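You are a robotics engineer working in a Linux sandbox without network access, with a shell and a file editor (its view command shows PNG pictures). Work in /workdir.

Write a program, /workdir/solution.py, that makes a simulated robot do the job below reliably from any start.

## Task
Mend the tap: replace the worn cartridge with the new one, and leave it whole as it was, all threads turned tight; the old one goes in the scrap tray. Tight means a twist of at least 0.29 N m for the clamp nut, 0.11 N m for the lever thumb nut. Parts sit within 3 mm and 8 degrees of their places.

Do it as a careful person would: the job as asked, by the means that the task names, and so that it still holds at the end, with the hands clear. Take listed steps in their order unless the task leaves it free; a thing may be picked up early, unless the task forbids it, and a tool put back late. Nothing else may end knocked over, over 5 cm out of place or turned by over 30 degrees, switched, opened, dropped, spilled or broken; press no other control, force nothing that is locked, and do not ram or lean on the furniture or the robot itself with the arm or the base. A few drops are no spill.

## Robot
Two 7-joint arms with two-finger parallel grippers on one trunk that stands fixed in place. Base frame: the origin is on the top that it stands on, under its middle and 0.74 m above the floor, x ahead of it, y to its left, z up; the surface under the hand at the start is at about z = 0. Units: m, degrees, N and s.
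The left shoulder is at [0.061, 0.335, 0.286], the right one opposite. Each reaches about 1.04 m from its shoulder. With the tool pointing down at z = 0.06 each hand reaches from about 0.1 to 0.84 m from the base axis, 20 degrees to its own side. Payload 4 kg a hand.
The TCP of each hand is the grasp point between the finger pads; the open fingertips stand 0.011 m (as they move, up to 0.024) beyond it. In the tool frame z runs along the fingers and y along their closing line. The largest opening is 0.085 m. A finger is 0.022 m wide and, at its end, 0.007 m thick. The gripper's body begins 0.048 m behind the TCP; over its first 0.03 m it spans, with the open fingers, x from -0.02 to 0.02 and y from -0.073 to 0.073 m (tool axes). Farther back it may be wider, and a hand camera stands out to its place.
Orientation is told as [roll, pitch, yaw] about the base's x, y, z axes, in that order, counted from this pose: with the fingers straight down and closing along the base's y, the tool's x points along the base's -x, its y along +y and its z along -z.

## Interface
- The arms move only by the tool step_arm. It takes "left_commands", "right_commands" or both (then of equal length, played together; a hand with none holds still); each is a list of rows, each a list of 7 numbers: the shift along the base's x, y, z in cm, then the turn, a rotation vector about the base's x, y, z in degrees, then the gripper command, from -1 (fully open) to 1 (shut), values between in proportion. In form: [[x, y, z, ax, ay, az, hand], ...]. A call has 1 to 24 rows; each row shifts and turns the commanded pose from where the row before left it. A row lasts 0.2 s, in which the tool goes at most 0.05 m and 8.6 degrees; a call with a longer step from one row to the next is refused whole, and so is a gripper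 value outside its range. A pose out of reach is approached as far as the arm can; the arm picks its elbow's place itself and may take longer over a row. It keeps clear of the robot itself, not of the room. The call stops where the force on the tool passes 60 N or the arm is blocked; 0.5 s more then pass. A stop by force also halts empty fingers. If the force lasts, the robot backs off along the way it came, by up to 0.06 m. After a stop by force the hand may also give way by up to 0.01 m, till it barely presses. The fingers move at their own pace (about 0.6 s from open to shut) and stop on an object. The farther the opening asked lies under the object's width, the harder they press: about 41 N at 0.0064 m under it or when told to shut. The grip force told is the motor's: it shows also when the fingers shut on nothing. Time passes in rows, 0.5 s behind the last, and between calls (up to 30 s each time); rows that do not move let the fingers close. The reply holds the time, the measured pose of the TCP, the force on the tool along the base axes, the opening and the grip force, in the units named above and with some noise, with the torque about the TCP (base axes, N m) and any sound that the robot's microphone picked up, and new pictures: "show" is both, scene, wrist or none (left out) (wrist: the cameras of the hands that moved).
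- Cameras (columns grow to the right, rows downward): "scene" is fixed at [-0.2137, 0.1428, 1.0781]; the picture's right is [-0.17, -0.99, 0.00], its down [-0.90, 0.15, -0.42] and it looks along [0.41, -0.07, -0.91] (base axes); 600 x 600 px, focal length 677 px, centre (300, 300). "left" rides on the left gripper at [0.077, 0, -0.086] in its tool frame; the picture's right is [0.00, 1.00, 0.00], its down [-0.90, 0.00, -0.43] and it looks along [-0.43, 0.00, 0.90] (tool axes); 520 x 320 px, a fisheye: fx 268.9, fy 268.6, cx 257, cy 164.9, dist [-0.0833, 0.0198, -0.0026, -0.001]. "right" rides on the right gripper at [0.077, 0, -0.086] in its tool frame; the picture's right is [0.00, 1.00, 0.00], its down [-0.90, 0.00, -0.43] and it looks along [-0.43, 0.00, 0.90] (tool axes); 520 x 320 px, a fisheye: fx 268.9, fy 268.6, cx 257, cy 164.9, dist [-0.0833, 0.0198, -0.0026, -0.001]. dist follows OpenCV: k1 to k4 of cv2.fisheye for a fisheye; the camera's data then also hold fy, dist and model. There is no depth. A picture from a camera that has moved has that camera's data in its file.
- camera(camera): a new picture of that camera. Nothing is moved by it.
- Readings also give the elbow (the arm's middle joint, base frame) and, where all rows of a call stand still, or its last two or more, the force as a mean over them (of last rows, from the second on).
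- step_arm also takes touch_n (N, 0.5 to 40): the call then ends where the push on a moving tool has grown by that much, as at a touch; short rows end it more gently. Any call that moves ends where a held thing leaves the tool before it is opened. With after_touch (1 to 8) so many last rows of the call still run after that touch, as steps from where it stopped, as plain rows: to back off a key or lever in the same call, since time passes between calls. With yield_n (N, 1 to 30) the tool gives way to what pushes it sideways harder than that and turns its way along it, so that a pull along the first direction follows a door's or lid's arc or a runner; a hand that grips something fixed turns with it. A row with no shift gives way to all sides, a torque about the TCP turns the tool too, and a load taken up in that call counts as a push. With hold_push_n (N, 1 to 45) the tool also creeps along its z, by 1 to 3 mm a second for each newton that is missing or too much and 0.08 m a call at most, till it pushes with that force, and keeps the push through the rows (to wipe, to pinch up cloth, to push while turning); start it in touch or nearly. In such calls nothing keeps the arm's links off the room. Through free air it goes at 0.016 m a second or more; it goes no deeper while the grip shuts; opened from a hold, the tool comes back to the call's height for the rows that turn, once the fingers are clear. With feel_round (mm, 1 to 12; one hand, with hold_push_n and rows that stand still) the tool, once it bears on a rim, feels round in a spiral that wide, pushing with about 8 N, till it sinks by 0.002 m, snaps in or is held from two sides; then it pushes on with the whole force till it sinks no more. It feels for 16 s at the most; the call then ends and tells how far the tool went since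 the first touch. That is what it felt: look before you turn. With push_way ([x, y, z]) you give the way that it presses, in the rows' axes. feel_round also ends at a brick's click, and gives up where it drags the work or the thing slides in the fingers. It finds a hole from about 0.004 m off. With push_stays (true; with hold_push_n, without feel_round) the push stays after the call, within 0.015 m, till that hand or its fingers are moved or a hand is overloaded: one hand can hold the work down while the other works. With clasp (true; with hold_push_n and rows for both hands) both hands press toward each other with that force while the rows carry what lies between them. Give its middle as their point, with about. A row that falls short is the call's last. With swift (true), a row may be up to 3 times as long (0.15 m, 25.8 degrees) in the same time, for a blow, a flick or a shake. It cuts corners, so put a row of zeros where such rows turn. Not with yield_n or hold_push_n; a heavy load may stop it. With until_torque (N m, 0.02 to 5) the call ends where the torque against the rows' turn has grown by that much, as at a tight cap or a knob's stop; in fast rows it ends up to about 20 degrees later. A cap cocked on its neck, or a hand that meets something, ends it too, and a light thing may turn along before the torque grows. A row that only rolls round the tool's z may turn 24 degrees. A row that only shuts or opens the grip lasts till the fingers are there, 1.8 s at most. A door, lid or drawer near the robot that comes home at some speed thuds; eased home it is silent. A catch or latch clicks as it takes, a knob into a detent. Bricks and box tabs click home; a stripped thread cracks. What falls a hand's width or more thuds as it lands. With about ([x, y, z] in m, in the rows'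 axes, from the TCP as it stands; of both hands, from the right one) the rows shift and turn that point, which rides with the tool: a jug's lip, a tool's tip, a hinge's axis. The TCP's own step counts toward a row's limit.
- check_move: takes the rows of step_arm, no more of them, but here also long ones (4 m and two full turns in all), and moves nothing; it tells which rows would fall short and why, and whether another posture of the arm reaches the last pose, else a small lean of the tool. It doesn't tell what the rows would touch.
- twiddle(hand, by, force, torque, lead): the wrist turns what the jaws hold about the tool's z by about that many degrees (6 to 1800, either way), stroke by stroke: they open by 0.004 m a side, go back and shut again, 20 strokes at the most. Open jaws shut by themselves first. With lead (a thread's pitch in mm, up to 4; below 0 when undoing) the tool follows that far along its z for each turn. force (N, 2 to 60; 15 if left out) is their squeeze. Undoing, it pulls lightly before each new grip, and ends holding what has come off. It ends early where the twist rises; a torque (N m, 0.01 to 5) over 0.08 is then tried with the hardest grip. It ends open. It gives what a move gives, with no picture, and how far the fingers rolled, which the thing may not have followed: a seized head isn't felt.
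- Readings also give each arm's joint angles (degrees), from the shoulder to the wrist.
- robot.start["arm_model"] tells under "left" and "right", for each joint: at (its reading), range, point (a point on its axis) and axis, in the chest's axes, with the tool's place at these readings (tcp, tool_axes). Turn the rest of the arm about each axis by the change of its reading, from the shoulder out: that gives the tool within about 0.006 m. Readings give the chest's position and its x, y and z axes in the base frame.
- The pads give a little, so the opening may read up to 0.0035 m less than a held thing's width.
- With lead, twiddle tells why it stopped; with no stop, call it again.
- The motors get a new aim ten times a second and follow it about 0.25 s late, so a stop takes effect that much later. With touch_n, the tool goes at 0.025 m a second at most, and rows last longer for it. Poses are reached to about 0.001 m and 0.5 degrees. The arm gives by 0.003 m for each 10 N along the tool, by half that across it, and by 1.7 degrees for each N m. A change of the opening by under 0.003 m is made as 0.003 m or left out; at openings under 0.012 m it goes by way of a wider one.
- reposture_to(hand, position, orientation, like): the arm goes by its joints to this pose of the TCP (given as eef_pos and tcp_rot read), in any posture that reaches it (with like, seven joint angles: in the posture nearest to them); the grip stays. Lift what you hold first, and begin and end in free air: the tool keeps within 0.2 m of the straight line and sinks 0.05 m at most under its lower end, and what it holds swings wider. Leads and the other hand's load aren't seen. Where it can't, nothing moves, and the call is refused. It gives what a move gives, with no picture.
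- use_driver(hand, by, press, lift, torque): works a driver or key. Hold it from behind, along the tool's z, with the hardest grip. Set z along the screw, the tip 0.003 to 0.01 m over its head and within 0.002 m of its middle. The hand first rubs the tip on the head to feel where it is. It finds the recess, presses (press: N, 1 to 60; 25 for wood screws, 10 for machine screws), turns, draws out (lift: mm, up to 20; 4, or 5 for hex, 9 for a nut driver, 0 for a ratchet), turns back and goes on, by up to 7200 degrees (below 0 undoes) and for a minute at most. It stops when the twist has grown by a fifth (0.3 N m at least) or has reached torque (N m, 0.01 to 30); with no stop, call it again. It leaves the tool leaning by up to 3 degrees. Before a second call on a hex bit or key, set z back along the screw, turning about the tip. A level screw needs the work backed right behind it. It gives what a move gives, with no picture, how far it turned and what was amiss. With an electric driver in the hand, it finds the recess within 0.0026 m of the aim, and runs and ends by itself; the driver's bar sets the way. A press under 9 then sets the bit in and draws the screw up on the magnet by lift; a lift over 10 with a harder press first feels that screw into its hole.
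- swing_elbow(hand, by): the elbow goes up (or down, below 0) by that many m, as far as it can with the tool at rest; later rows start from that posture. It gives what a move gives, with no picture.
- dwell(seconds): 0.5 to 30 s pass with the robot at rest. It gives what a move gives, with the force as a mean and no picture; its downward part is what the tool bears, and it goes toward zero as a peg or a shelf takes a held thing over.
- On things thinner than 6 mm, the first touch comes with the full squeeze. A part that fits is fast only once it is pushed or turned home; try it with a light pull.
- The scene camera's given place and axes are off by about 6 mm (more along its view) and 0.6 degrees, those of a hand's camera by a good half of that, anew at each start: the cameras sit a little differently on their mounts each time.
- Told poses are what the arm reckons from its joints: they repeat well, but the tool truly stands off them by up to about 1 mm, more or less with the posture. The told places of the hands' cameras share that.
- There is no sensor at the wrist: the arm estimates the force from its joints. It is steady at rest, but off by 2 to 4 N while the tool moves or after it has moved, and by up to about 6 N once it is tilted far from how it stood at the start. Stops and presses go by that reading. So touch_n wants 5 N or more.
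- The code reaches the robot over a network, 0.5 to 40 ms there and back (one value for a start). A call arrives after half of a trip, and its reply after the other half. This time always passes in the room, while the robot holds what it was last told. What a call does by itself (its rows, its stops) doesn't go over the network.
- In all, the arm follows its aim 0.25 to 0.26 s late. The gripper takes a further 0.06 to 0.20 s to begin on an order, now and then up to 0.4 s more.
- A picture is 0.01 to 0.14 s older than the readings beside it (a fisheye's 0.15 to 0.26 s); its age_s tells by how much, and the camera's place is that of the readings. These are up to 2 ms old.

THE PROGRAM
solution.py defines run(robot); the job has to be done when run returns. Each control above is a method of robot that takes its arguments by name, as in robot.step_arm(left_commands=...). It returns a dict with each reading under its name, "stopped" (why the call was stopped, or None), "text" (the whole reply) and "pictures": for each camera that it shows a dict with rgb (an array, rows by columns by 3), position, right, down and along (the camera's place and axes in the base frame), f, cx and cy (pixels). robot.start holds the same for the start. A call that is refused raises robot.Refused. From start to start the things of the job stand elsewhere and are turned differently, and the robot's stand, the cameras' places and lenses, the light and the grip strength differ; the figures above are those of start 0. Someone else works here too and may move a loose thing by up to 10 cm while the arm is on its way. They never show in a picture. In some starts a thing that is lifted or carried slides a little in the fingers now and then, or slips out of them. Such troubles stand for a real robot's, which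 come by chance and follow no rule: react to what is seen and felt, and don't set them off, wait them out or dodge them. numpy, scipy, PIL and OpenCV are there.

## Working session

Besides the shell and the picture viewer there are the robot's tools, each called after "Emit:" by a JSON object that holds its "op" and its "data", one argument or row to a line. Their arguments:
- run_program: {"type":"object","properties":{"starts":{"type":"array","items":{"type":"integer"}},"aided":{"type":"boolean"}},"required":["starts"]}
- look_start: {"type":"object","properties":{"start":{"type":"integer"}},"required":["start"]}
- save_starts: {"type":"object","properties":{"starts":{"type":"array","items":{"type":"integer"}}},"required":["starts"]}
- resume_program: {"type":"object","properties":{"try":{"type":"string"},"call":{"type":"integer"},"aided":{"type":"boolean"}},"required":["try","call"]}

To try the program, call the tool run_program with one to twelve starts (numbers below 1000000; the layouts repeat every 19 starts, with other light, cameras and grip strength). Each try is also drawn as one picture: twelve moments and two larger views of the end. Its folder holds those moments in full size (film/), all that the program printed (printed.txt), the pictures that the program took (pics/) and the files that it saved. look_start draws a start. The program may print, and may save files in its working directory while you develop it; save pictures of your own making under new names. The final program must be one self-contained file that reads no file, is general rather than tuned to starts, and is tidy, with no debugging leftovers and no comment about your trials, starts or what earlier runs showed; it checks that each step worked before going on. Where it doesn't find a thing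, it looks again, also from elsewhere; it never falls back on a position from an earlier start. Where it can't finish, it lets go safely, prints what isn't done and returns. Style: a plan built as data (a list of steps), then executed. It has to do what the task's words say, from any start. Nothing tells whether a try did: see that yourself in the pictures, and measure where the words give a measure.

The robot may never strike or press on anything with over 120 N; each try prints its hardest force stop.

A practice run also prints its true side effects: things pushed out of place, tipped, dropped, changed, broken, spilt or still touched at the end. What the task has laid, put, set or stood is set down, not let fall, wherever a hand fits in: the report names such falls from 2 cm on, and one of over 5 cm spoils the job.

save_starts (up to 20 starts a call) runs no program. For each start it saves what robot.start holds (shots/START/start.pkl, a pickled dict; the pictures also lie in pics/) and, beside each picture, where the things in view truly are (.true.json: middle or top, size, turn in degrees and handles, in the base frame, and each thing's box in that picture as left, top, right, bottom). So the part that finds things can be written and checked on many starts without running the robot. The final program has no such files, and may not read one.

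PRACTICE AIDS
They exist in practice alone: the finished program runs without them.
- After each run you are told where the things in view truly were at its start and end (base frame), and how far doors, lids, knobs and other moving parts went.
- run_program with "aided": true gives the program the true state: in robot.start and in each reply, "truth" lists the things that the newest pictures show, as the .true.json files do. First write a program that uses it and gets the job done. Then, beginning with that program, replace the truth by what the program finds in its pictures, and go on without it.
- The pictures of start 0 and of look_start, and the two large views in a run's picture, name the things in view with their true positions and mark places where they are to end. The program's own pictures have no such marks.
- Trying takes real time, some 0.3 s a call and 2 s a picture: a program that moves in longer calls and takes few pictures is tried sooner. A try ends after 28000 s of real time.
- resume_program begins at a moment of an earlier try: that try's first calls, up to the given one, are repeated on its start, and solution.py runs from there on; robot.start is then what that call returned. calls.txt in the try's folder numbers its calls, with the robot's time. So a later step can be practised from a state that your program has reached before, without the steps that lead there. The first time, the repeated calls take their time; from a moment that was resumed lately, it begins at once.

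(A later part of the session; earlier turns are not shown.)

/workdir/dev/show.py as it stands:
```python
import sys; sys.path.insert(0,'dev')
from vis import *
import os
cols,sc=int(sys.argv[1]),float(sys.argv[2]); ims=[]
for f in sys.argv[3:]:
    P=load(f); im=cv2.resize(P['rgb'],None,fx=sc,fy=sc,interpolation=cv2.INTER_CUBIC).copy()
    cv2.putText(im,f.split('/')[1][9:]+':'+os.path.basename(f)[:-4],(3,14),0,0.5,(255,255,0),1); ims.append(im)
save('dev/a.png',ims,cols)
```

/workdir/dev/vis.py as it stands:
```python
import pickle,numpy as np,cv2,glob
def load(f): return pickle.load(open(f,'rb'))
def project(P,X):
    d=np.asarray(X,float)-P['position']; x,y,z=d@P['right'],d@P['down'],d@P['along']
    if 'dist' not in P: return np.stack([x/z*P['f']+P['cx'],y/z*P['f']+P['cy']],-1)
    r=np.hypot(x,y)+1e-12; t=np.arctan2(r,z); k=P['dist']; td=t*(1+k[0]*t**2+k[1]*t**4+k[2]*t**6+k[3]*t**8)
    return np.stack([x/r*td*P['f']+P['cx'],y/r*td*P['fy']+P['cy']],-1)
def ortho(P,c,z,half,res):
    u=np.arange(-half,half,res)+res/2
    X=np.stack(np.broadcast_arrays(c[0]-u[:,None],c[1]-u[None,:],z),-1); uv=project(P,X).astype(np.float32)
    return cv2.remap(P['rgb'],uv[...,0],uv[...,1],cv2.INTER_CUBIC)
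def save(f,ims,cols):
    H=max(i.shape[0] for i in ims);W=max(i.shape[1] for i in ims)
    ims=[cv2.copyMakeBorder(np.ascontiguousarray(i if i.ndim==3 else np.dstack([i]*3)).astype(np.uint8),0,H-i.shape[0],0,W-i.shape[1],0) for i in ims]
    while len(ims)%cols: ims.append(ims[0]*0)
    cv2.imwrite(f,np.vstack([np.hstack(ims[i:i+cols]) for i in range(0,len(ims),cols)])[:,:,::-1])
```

```bash
cd /workdir; cat runs/025_start1/log.txt | cut -c1-220 | head -150
```

```text
left t3 p 250.4 679.7 399.6 r 0.1 -0.1 -6.0 F -1.7 1.8 0.5 T -0.02 o 85.2 g0 |q -12 20 73 78 -19 96 -92 e 0.20 0.37 0.68 
survey t6 p 300.1 -50.5 379.5 r 0.1 0.4 -90.1 F 0.6 0.6 1.3 T 0.04 o 85.2 g0 |q 60 7 13 86 -2 87 43 e 0.09 -0.29 0.70 
survey t9 p 249.2 120.2 378.9 r 0.2 -0.1 179.8 F 0.0 -0.3 0.3 T -0.09 o 85.2 g0 |q 81 25 25 62 -11 95 -59 e 0.09 -0.15 0.67 
go t12 p 275.7 179.9 268.4 r 0.0 -0.2 -90.0 F -0.1 1.3 -0.4 T 0.14 o 85.2 g0 |q 70 36 5 64 -3 81 25 e 0.15 -0.10 0.63 
go t14 p 274.1 180.3 268.3 r -0.3 0.1 180.0 F -1.0 0.8 0.7 T 0.06 o 85.2 g0 |q 97 47 70 66 -44 92 -38 e 0.03 -0.02 0.57 
go t16 p 275.2 179.7 269.2 r -0.2 0.1 94.9 F -0.7 0.9 2.0 T 0.01 o 85.2 g0 |q 100 55 86 66 -56 101 -117 e 0.01 0.01 0.52 
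## cap
go t20 p 275.2 179.8 279.7 r 0.1 -0.2 -90.1 F -1.3 0.5 1.0 T -0.11 o 57.2 g0 |q 91 41 51 64 -30 88 43 e 0.06 -0.05 0.60 
go t21 p 275.2 179.9 228.5 r -0.2 0.3 -90.2 F -0.8 0.5 1.9 T 0.04 o 57.2 g0 |q 92 43 52 71 -33 81 46 e 0.06 -0.04 0.59 
go t22 p 275.1 180.5 198.4 r -0.3 0.3 -90.2 F -0.8 0.6 1.1 T -0.01 o 57.2 g0 |q 92 44 50 74 -34 77 47 e 0.06 -0.03 0.58 
grip t24 p 275.4 180.4 198.5 r -0.1 0.3 -90.2 F -0.8 0.6 1.1 T -0.03 o 36.8 g48 |q 92 44 50 74 -34 77 47 e 0.06 -0.03 0.58 
pull t25 p 274.9 180.0 218.3 r -0.1 0.3 -90.3 F -1.9 0.0 -1.4 T 0.03 o 36.8 g48 |q 92 43 51 72 -33 79 46 e 0.06 -0.04 0.59 ['heard: pop']
up t26 p 274.8 180.2 230.3 r -0.1 0.4 -90.2 F -1.9 0.4 0.8 T -0.13 o 36.8 g48 |q 92 42 51 71 -32 81 46 e 0.06 -0.04 0.59 
  INHAND cap lifted [-0.3  0.2 17.3] yaw 0 tilt 0 open 0.0368
  SPOT cap [0.27 0.03] 8.331019803597961e-05
carry t27 p 270.2 30.0 230.1 r -0.2 0.0 -89.7 F -0.2 0.9 0.6 T 0.01 o 36.8 g48 |q 99 26 58 100 -24 68 55 e 0.04 -0.14 0.66 
  INHAND cap carried [ 0.  -0.1 17.1] yaw 0 tilt 0 open 0.0368
down t29 p 270.2 30.2 36.8 r 0.0 -0.1 -89.8 F 0.2 0.6 0.5 T 0.01 o 36.8 g48 |q 88 44 42 113 -45 41 72 e 0.08 -0.04 0.59 
  INHAND cap low [-0.2 -0.2 17.8] yaw 0 tilt 0 open 0.0368
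touch t31 p 269.9 30.1 26.3 r -0.1 -0.1 -89.8 F -0.5 -0.2 2.1 T 0.06 o 36.8 g47 |q 87 45 40 113 -46 40 73 e 0.08 -0.03 0.58 ["stopped in row 7 (right hand): the force on the tool changed by as much as was asked; the comm
grip t32 p 269.9 30.1 26.2 r -0.1 -0.1 -89.8 F -0.6 -0.4 1.6 T 0.06 o 51.6 g0 |q 87 45 40 113 -46 40 73 e 0.08 -0.03 0.58 
go t33 p 270.4 30.2 100.8 r 0.0 0.1 -89.8 F -2.3 0.3 0.3 T -0.15 o 51.6 g0 |q 92 37 48 110 -36 49 66 e 0.06 -0.07 0.62 
go t34 p 270.3 29.6 279.1 r 0.1 0.0 -89.8 F -0.3 0.6 0.3 T 0.01 o 51.6 g0 |q 101 23 60 94 -20 75 52 e 0.04 -0.16 0.67 
## thumb
go t36 p 274.9 179.6 278.5 r 0.1 -0.3 -89.9 F 0.1 -0.1 1.3 T -0.06 o 39.6 g0 |q 91 41 52 64 -31 88 44 e 0.06 -0.05 0.60 
go t36 p 274.7 180.2 228.4 r 0.0 0.0 -89.8 F -0.1 0.7 0.4 T 0.03 o 39.6 g0 |q 92 43 51 70 -32 81 46 e 0.06 -0.04 0.59 
go t37 p 275.2 179.8 198.4 r 0.0 0.1 -90.3 F -1.7 0.1 1.2 T 0.03 o 39.6 g0 |q 93 45 51 74 -34 77 47 e 0.05 -0.03 0.58 
back t41 p 275.0 180.0 198.2 r -0.1 0.2 94.6 F -0.3 0.1 0.7 T 0.06 o 31.6 g0 |q 102 60 86 74 -60 94 -113 e -0.00 0.03 0.49 
go t41 p 274.8 180.1 198.0 r 0.0 0.2 94.7 F -0.2 -0.1 0.7 T 0.05 o 31.6 g0 |q 102 60 86 74 -60 94 -113 e -0.00 0.03 0.49 
grip t42 p 275.1 180.1 198.1 r -0.1 0.1 94.8 F 0.6 0.4 0.5 T 0.04 o 20.0 g47 |q 102 60 86 74 -60 94 -113 e -0.00 0.03 0.49 
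turn t45 p 275.5 178.2 198.2 r 0.4 -0.3 -74.4 F -2.0 -7.3 0.8 T -0.02 o 19.2 g48 |q 41 49 -56 72 40 79 11 e 0.30 -0.13 0.56 
lift t46 p 275.5 178.3 198.2 r 0.3 -0.3 -74.4 F -1.5 -5.3 -5.8 T 0.00 o 19.2 g48 |q 41 49 -56 71 40 79 11 e 0.30 -0.13 0.56 
go t47 p 275.5 178.3 198.3 r 0.3 -0.3 -74.4 F -1.9 -7.2 1.0 T 0.00 o 19.2 g48 |q 41 49 -56 71 40 79 11 e 0.30 -0.13 0.56 
grip t48 p 275.6 178.5 198.4 r 0.5 -0.2 -73.8 F -0.1 0.1 1.0 T 0.01 o 32.4 g0 |q 41 49 -56 72 40 79 12 e 0.30 -0.13 0.57 
back t52 p 275.0 179.5 198.2 r 0.1 0.0 94.9 F -0.3 0.3 1.5 T -0.04 o 32.4 g0 |q 101 57 81 74 -56 91 -114 e 0.00 0.02 0.51 
go t52 p 275.6 180.8 198.2 r 0.1 -0.1 95.1 F -0.4 0.6 1.4 T -0.07 o 32.4 g0 |q 101 57 80 74 -56 91 -114 e 0.00 0.02 0.51 
grip t53 p 275.3 180.7 198.2 r 0.1 0.0 95.1 F -1.2 0.1 1.6 T -0.09 o 20.0 g48 |q 101 57 80 74 -56 91 -114 e 0.00 0.02 0.51 
turn t56 p 275.8 178.0 198.4 r 0.4 -0.4 -74.5 F -2.5 -7.6 1.6 T 0.03 o 20.0 g48 |q 40 52 -62 71 45 82 8 e 0.32 -0.13 0.55 
lift t57 p 275.9 178.0 198.4 r 0.3 -0.4 -74.1 F -1.3 -3.6 -5.6 T 0.04 o 20.0 g48 |q 39 52 -62 71 45 82 8 e 0.32 -0.13 0.55 
go t58 p 275.9 178.0 198.5 r 0.2 -0.3 -74.3 F -1.6 -5.9 1.5 T 0.08 o 20.0 g48 |q 39 52 -62 71 45 82 8 e 0.32 -0.13 0.55 
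grip t59 p 276.0 178.2 198.7 r 0.3 -0.2 -73.8 F -0.2 0.8 0.9 T -0.10 o 31.6 g0 |q 39 52 -62 71 45 82 9 e 0.32 -0.13 0.55 
back t62 p 274.1 181.2 198.3 r 0.1 -0.3 95.2 F -0.3 -0.5 1.1 T -0.08 o 31.6 g0 |q 101 57 80 74 -56 91 -114 e 0.00 0.02 0.51 
go t63 p 275.7 179.8 199.2 r -0.2 0.2 95.1 F 0.5 -0.3 1.0 T -0.02 o 31.6 g0 |q 101 57 80 74 -56 91 -114 e 0.00 0.02 0.51 
grip t64 p 275.2 179.6 198.9 r -0.1 0.2 95.1 F -1.8 -0.9 1.3 T -0.06 o 19.6 g48 |q 101 57 80 74 -56 91 -114 e 0.00 0.02 0.51 
turn t67 p 275.8 178.9 199.5 r 0.0 0.3 -74.9 F -5.4 -3.8 0.8 T 0.06 o 19.6 g48 |q 39 52 -62 71 45 81 8 e 0.32 -0.13 0.55 
lift t67 p 275.8 178.9 199.5 r 0.0 0.3 -74.5 F -4.7 -2.4 -5.4 T 0.07 o 19.6 g48 |q 39 52 -62 71 45 81 8 e 0.32 -0.13 0.55 
go t68 p 275.7 178.9 199.5 r 0.0 0.3 -74.5 F -5.2 -4.4 1.5 T 0.08 o 19.6 g48 |q 39 52 -62 72 45 81 8 e 0.32 -0.13 0.55 
grip t70 p 275.9 179.0 199.6 r 0.0 0.4 -74.3 F -1.7 0.7 0.7 T 0.00 o 32.4 g0 |q 39 52 -62 72 44 81 9 e 0.32 -0.13 0.55 
back t73 p 275.5 179.7 198.8 r 0.1 0.3 94.9 F -0.6 0.5 1.3 T 0.06 o 32.4 g0 |q 101 57 81 74 -56 91 -114 e 0.00 0.02 0.51 
go t74 p 275.6 179.3 198.8 r -0.3 -0.1 94.9 F -0.6 -0.1 0.9 T -0.03 o 32.4 g0 |q 101 57 81 74 -56 91 -114 e 0.00 0.02 0.51 
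grip t75 p 275.1 179.3 198.8 r -0.2 0.0 95.0 F -1.8 -0.3 0.7 T -0.03 o 19.6 g48 |q 101 57 81 74 -56 91 -114 e 0.00 0.02 0.51 
turn t77 p 275.6 179.2 199.0 r -0.1 0.1 -74.4 F -3.9 0.6 0.1 T 0.03 o 19.6 g48 |q 39 52 -62 71 45 82 8 e 0.32 -0.13 0.55 
lift t78 p 275.6 179.2 199.0 r -0.2 0.2 -74.5 F -3.4 2.5 -6.6 T 0.05 o 19.6 g48 |q 39 52 -62 71 45 82 8 e 0.32 -0.13 0.55 
go t79 p 275.6 179.2 199.0 r -0.2 0.2 -74.8 F -1.4 -0.8 0.1 T 0.03 o 19.6 g48 |q 39 52 -62 71 44 81 8 e 0.32 -0.13 0.55 
grip t80 p 275.9 179.7 199.1 r -0.2 0.2 -74.8 F -1.4 1.1 0.3 T -0.02 o 32.4 g0 |q 39 52 -62 71 44 81 8 e 0.32 -0.13 0.55 
back t83 p 275.4 179.7 199.1 r -0.3 0.2 95.0 F 1.0 -0.3 0.9 T -0.04 o 32.4 g0 |q 101 57 81 74 -56 91 -114 e 0.00 0.02 0.51 
go t84 p 275.0 180.0 200.1 r 0.1 -0.1 95.1 F 0.2 0.4 1.2 T -0.11 o 32.4 g0 |q 101 57 80 74 -56 91 -114 e 0.00 0.02 0.51 
grip t85 p 275.4 180.0 199.2 r 0.1 -0.1 95.1 F 0.5 0.4 0.7 T -0.08 o 20.0 g48 |q 101 57 80 74 -56 91 -114 e 0.00 0.02 0.51 
turn t88 p 275.3 178.8 199.7 r 0.4 -0.3 -74.5 F -2.6 -5.9 0.8 T -0.04 o 20.0 g48 |q 40 52 -62 71 45 82 8 e 0.32 -0.13 0.55 
lift t88 p 275.4 178.8 199.7 r 0.3 -0.3 -74.5 F -2.5 -3.8 -5.7 T -0.03 o 20.0 g48 |q 39 52 -62 71 45 82 8 e 0.32 -0.13 0.55 
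go t89 p 275.3 178.8 199.7 r 0.3 -0.2 -74.5 F -2.8 -5.6 0.9 T -0.01 o 20.0 g48 |q 39 52 -62 71 45 82 8 e 0.32 -0.13 0.55 
grip t91 p 275.4 178.9 199.9 r 0.6 -0.1 -74.0 F 0.4 0.8 1.3 T 0.04 o 31.6 g0 |q 39 52 -62 72 45 82 9 e 0.32 -0.13 0.55 
back t94 p 273.8 180.6 199.5 r 0.1 -0.2 95.1 F 1.0 0.5 0.6 T -0.02 o 31.6 g0 |q 101 57 80 74 -56 91 -114 e 0.00 0.02 0.51 
go t94 p 275.7 179.7 200.2 r -0.2 0.0 95.2 F 0.1 0.9 -0.2 T -0.04 o 31.6 g0 |q 101 57 80 74 -56 91 -114 e 0.00 0.02 0.51 
grip t95 p 275.2 179.5 200.2 r -0.2 0.0 95.2 F -2.1 -0.2 0.3 T -0.04 o 19.6 g48 |q 101 57 80 74 -56 91 -114 e 0.00 0.02 0.51 
turn t98 p 275.5 179.2 200.6 r 0.1 0.1 -75.1 F -2.7 -2.0 1.1 T 0.07 o 19.6 g47 |q 39 52 -62 71 45 82 8 e 0.32 -0.13 0.55 
lift t99 p 275.5 179.3 200.6 r 0.1 -0.1 -74.9 F -2.5 -0.6 -6.1 T 0.05 o 19.6 g48 |q 39 52 -62 71 45 82 8 e 0.32 -0.13 0.55 
go t100 p 275.5 179.3 200.6 r 0.2 -0.1 -74.9 F -2.9 -2.7 1.4 T 0.03 o 19.6 g47 |q 39 52 -62 71 45 82 8 e 0.32 -0.13 0.55 
grip t101 p 275.6 179.3 200.7 r 0.2 0.0 -74.9 F -0.3 0.3 1.6 T 0.07 o 32.4 g0 |q 39 52 -62 71 45 82 8 e 0.32 -0.13 0.55 
back t104 p 276.2 180.2 199.4 r 0.0 -0.2 95.0 F -1.2 -0.7 2.6 T -0.02 o 32.4 g0 |q 101 57 80 74 -56 91 -114 e 0.00 0.02 0.51 
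go t105 p 275.3 178.8 201.1 r 0.1 -0.2 95.1 F -1.0 -0.8 2.7 T 0.00 o 32.4 g0 |q 101 57 80 74 -56 91 -114 e 0.00 0.02 0.51 
grip t106 p 275.1 178.9 201.3 r -0.3 0.2 95.2 F -1.3 -0.4 3.1 T 0.10 o 19.6 g48 |q 101 57 81 74 -56 91 -114 e 0.00 0.02 0.51 
turn t108 p 275.2 179.3 201.7 r 0.2 0.2 -74.7 F -2.8 -0.7 3.0 T -0.11 o 19.6 g48 |q 39 52 -62 71 45 82 8 e 0.32 -0.13 0.55 
lift t109 p 275.3 179.4 201.7 r 0.0 0.0 -74.9 F -1.8 1.2 -4.7 T -0.09 o 19.6 g48 |q 39 52 -62 71 44 82 8 e 0.32 -0.13 0.55 
go t110 p 275.3 179.4 201.7 r 0.0 0.0 -74.9 F -1.7 -0.4 2.3 T -0.08 o 19.6 g48 |q 40 52 -62 71 44 82 8 e 0.32 -0.13 0.55 
grip t111 p 275.2 178.7 201.4 r 0.0 0.0 -74.9 F -0.5 0.4 2.5 T -0.06 o 32.4 g0 |q 39 52 -62 71 44 82 8 e 0.32 -0.13 0.55 
back t114 p 276.0 179.1 200.9 r -0.1 0.1 95.1 F 0.2 2.0 0.4 T 0.08 o 32.4 g0 |q 101 57 80 74 -56 91 -114 e 0.00 0.02 0.51 
go t115 p 275.2 179.8 201.0 r -0.1 0.1 95.2 F 0.3 2.1 0.4 T -0.03 o 32.4 g0 |q 101 57 80 74 -56 91 -114 e 0.00 0.02 0.51 
grip t117 p 275.2 179.8 201.0 r -0.1 0.1 95.1 F 1.9 0.1 0.4 T -0.03 o 20.0 g48 |q 101 57 80 74 -56 91 -114 e 0.00 0.02 0.51 
turn t120 p 275.5 179.0 201.8 r 0.2 0.1 -74.8 F -0.1 -3.8 0.9 T -0.02 o 20.0 g48 |q 39 52 -63 71 45 82 8 e 0.32 -0.13 0.55 
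lift t120 p 275.9 179.3 204.4 r 0.1 0.2 -74.8 F -0.6 -3.3 -1.2 T -0.02 o 20.0 g48 |q 39 52 -63 71 45 82 8 e 0.32 -0.13 0.55 
pull t122 p 274.3 180.2 225.6 r 0.1 0.3 -75.1 F 0.3 0.2 1.6 T 0.01 o 20.0 g47 |q 40 50 -63 69 44 84 9 e 0.31 -0.13 0.56 
up t123 p 274.5 179.8 231.3 r 0.2 0.3 -75.1 F -0.5 1.0 1.8 T -0.01 o 20.0 g47 |q 40 50 -63 68 43 85 9 e 0.31 -0.13 0.56 
  INHAND thumb lifted [ 1.2 -0.2 20.3] yaw 58 tilt 0 open 0.02
  SPOT thumb [0.18 0.02] -0.0001459220551927598
carry t124 p 179.6 19.2 230.8 r 0.0 -0.1 -90.1 F -0.5 1.2 0.1 T -0.04 o 20.0 g48 |q 22 29 -71 105 30 68 -13 e 0.25 -0.26 0.66 
  INHAND thumb carried [ 1.8 -0.6 20.8] yaw 58 tilt 1 open 0.02
down t126 p 178.7 20.3 36.9 r -0.1 -0.2 -90.0 F -0.6 0.6 2.8 T -0.07 o 20.0 g48 |q 38 46 -49 119 56 41 -34 e 0.30 -0.15 0.58 
  INHAND thumb low [ 0.8 -0.7 20.9] yaw 58 tilt 1 open 0.02
touch t128 p 180.8 19.9 26.5 r -0.1 -0.3 -90.0 F -0.1 1.0 3.3 T 0.09 o 20.0 g48 |q 39 47 -47 120 57 40 -35 e 0.30 -0.14 0.57 ["stopped in row 9 (right hand): the force on the tool changed by as much as was asked; the com
grip t129 p 180.8 19.8 26.4 r -0.1 -0.3 -90.0 F 0.1 1.3 2.5 T 0.09 o 34.8 g0 |q 39 47 -47 120 57 40 -35 e 0.30 -0.14 0.57 
go t130 p 179.5 20.2 99.7 r 0.3 0.2 -90.0 F -0.2 0.1 0.4 T 0.00 o 34.8 g0 |q 33 40 -57 117 46 49 -26 e 0.29 -0.19 0.61 
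go t132 p 179.9 19.8 280.1 r -0.1 0.3 -89.9 F 0.1 -0.3 1.1 T 0.07 o 34.8 g0 |q 19 26 -75 99 26 75 -9 e 0.23 -0.28 0.67 
## lever
go t134 p 275.4 179.9 280.4 r -0.1 -0.4 -179.9 F 0.0 1.7 1.0 T 0.09 o 60.8 g0 |q 49 40 -40 61 24 86 -82 e 0.24 -0.13 0.61 
go t135 p 276.8 179.3 209.5 r -0.1 0.5 -179.9 F -0.3 0.8 1.6 T 0.06 o 60.8 g0 |q 48 43 -39 71 26 75 -85 e 0.26 -0.12 0.60 
go t136 p 275.4 179.7 180.0 r -0.2 0.5 -179.8 F -0.5 1.8 1.7 T -0.02 o 60.8 g0 |q 48 44 -38 74 27 70 -86 e 0.26 -0.12 0.59 
grip t138 p 275.5 179.6 179.9 r -0.2 0.5 -179.8 F -0.7 2.0 1.6 T -0.07 o 40.0 g48 |q 48 44 -38 74 27 70 -86 e 0.26 -0.12 0.59 
pull t139 p 275.7 180.2 199.8 r -0.2 0.5 -179.8 F 0.4 0.3 -0.7 T 0.04 o 40.0 g47 |q 48 43 -38 72 26 73 -85 e 0.26 -0.12 0.60 
up t140 p 275.4 179.8 231.0 r -0.2 0.5 -179.8 F -0.1 0.9 -0.7 T 0.00 o 40.0 g47 |q 48 42 -38 68 25 78 -84 e 0.25 -0.13 0.60 
  INHAND lever lifted [-1.6 -1.1 18. ] yaw 90 tilt 2 open 0.04
  SPOT lever [ 0.32 -0.05] 0.0006225774829855674
carry t142 p 320.1 -50.5 231.0 r 0.0 0.0 179.8 F -1.5 0.4 0.5 T 0.05 o 40.0 g48 |q 13 20 -45 103 16 63 -64 e 0.20 -0.30 0.68 
  INHAND lever carried [-1.1 -1.5 18. ] yaw 90 tilt 2 open 0.04
down t143 p 320.4 -50.1 37.2 r 0.2 0.0 179.9 F 0.0 1.9 -0.1 T 0.00 o 40.0 g48 |q 27 40 -29 118 36 32 -81 e 0.30 -0.22 0.61 
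  INHAND lever low [-0.4 -1.2 18.2] yaw 90 tilt 2 open 0.04
touch t145 p 320.2 -49.9 26.4 r 0.2 0.0 179.9 F -0.4 1.6 0.1 T 0.02 o 40.0 g48 |q 28 41 -27 118 37 30 -82 e 0.30 -0.21 0.61 ["stopped in row 8 (right hand): the force on the tool changed by as much as was asked; the comm
grip t146 p 320.2 -49.9 26.5 r 0.2 0.0 179.9 F -0.4 1.6 1.3 T 0.02 o 54.8 g0 |q 28 41 -27 118 37 30 -82 e 0.30 -0.21 0.61 
go t147 p 319.4 -49.9 99.9 r -0.5 0.1 179.9 F 0.4 0.9 2.8 T -0.08 o 54.8 g0 |q 22 32 -35 115 28 41 -74 e 0.27 -0.25 0.64 
go t149 p 320.1 -50.5 280.2 r -0.1 -0.1 179.8 F -1.2 1.0 1.6 T 0.01 o 54.8 g0 |q 12 17 -45 97 12 71 -60 e 0.18 -0.31 0.69 
## dome
go t152 p 275.5 180.8 279.8 r 0.2 -0.4 -89.9 F -0.3 0.4 1.5 T -0.08 o 74.8 g0 |q 43 46 -58 60 38 91 -1 e 0.28 -0.13 0.58 
go t153 p 275.7 179.4 173.8 r 0.0 0.0 -89.9 F -0.2 0.6 1.6 T 0.03 o 74.8 g0 |q 40 51 -57 74 42 76 -6 e 0.31 -0.12 0.55 
go t153 p 275.1 179.5 145.0 r -0.1 0.1 -89.9 F -0.6 0.5 0.9 T 0.04 o 74.8 g0 |q 41 53 -55 76 43 73 -7 e 0.32 -0.12 0.54 
grip t155 p 275.4 179.2 144.8 r 0.0 0.1 -89.9 F -0.4 0.5 1.0 T 0.08 o 54.8 g48 |q 40 53 -55 76 44 73 -7 e 0.32 -0.12 0.54 
pull t157 p 275.3 179.4 164.6 r 0.0 0.1 -89.9 F -0.5 0.7 1.0 T -0.10 o 54.8 g48 |q 41 52 -56 74 42 75 -6 e 0.31 -0.12 0.55 ['heard: pop']
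up t158 p 274.7 179.7 238.0 r 0.0 0.1 -89.9 F -0.4 0.5 1.0 T 0.05 o 54.8 g48 |q 41 48 -59 67 40 85 -3 e 0.30 -0.13 0.57 
  INHAND dome lifted [ 0.3 -0.7 13. ] yaw 0 tilt 0 open 0.0548
  SPOT dome [ 0.31 -0.14] 0.0005538513813742457
carry t161 p 311.0 -139.6 237.4 r 0.0 0.1 -89.9 F -1.2 0.3 0.5 T -0.03 o 54.8 g48 |q -25 27 -85 113 29 68 19 e 0.22 -0.42 0.66 
  INHAND dome carried [ 0.6  0.  13.4] yaw 0 tilt 0 open 0.0548
down t162 p 310.5 -139.1 44.0 r 0.0 0.1 -89.8 F -2.1 0.1 2.4 T 0.03 o 54.8 g48 |q 1 42 -51 129 60 37 -8 e 0.34 -0.33 0.60 
  INHAND dome low [ 1.1  0.5 14. ] yaw 0 tilt 0 open 0.0548
touch t164 p 310.3 -139.9 32.9 r 0.0 0.1 -89.8 F -1.3 0.9 2.2 T -0.13 o 54.8 g48 |q 2 44 -49 130 63 36 -10 e 0.35 -0.32 0.59 ["stopped in row 8 (right hand): the force on the tool changed by as much as was asked; the com
grip t166 p 310.3 -139.9 32.9 r 0.0 0.1 -89.8 F -1.2 1.2 1.9 T -0.14 o 70.8 g0 |q 2 44 -49 130 63 36 -10 e 0.35 -0.32 0.59 
go t167 p 310.1 -141.2 99.9 r 0.1 0.1 -90.3 F -0.8 0.2 1.2 T -0.04 o 70.8 g0 |q -7 36 -61 127 47 45 3 e 0.30 -0.37 0.63 
go t168 p 309.6 -140.3 280.1 r 0.1 0.2 -90.2 F 0.0 1.0 2.0 T 0.00 o 70.8 g0 |q -30 23 -89 107 24 74 24 e 0.19 -0.42 0.68 
## ring
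go t171 p 274.8 180.5 279.8 r -0.1 -0.2 -89.7 F -1.3 -0.1 1.2 T 0.02 o 53.6 g0 |q 43 46 -58 61 37 91 -0 e 0.28 -0.13 0.58 
go t172 p 275.5 179.9 189.1 r -0.1 -0.1 -89.7 F 0.0 0.2 1.4 T 0.02 o 53.6 g0 |q 41 50 -56 72 41 78 -4 e 0.31 -0.13 0.56 
go t173 p 275.0 180.2 159.9 r -0.1 -0.1 -89.7 F -1.1 0.5 1.9 T 0.01 o 53.6 g0 |q 41 52 -55 74 42 74 -6 e 0.31 -0.12 0.55 
grip t174 p 275.4 179.9 160.0 r -0.1 0.0 -89.7 F -1.0 0.2 2.2 T 0.00 o 34.0 g48 |q 41 52 -55 74 42 74 -6 e 0.31 -0.12 0.55 
pull t176 p 275.2 180.2 180.1 r -0.1 0.0 -89.7 F -0.8 -0.4 1.0 T -0.03 o 34.0 g48 |q 41 51 -56 73 41 77 -5 e 0.31 -0.12 0.56 
up t177 p 275.5 180.0 230.0 r -0.1 -0.1 -89.7 F -0.6 0.7 0.2 T -0.10 o 34.0 g48 |q 42 48 -57 68 39 84 -3 e 0.30 -0.13 0.57 
  INHAND ring lifted [ 0.  -0.5 20. ] yaw 0 tilt 0 open 0.034
  SPOT ring [ 0.4  -0.16] 0.002195444572928959
carry t179 p 400.4 -160.6 230.1 r -0.1 0.2 -90.2 F -2.0 0.8 0.7 T -0.06 o 34.0 g48 |q -23 34 -75 103 34 71 28 e 0.27 -0.43 0.64 
  INHAND ring carried [ 0.5 -0.4 20.1] yaw 0 tilt 0 open 0.034
down t181 p 400.4 -160.2 36.6 r 0.0 0.3 -90.1 F -0.6 1.8 1.0 T 0.10 o 34.0 g47 |q -9 49 -53 118 59 45 8 e 0.37 -0.39 0.56 
  INHAND ring low [ 0.1  0.6 20.6] yaw 0 tilt 0 open 0.034
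touch t183 p 399.8 -159.8 25.3 r -0.1 0.3 -90.1 F -0.2 1.9 3.4 T -0.03 o 34.0 g48 |q -8 50 -51 118 60 43 7 e 0.38 -0.38 0.56 ["stopped in row 8 (right hand): the force on the tool changed by as much as was asked; the com
grip t184 p 400.3 -160.1 25.3 r 0.2 0.1 -90.2 F 0.0 1.9 2.5 T 0.05 o 48.8 g0 |q -8 50 -51 118 61 43 7 e 0.38 -0.38 0.56 
go t185 p 400.0 -159.7 99.8 r 0.3 -0.1 -90.1 F -1.0 1.0 0.9 T 0.02 o 48.8 g0 |q -13 43 -60 115 48 52 16 e 0.33 -0.40 0.60 
go t187 p 400.3 -160.0 280.2 r 0.2 -0.1 -90.2 F 0.7 1.0 0.1 T -0.07 o 48.8 g0 |q -25 30 -78 97 30 78 31 e 0.24 -0.42 0.65 
## clamp
go t189 p 275.1 180.1 279.6 r -0.2 -0.4 -90.1 F -1.4 -0.2 0.1 T -0.10 o 70.8 g0 |q 43 46 -58 60 37 91 -0 e 0.28 -0.13 0.58 
go t190 p 275.4 180.3 173.4 r 0.1 0.2 -90.1 F -0.3 0.6 0.8 T 0.09 o 70.8 g0 |q 41 51 -56 74 42 76 -6 e 0.31 -0.12 0.56 
go t191 p 274.9 180.4 143.5 r 0.1 0.2 -90.1 F -0.2 1.1 2.6 T 0.10 o 70.8 g0 |q 41 53 -54 76 43 72 -7 e 0.32 -0.12 0.55 
back t194 p 275.3 180.2 143.6 r 0.0 0.1 94.9 F -1.2 1.0 0.9 T -0.01 o 61.6 g0 |q 100 58 72 79 -54 81 -114 e 0.01 0.02 0.50 
go t194 p 275.2 180.0 142.7 r -0.1 0.1 95.0 F -0.7 1.4 1.7 T -0.01 o 61.6 g0 |q 100 58 72 79 -54 81 -114 e 0.01 0.03 0.51 
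```

```bash
cd /workdir; python dev/show.py 3 1 runs/025_start{1,2,3,4,5,6}/002_scene.pkl; cp dev/a.png dev/b.png; python dev/show.py 3 1.2 runs/025_start{1,2,3}/001_survey1.pkl runs/025_start{1,2,3}/003_survey2.pkl runs/025_start{1,2,3}/004_tap90.pkl runs/025_start{1,2,3}/005_tap180.pkl
```

```text
(no output)
```

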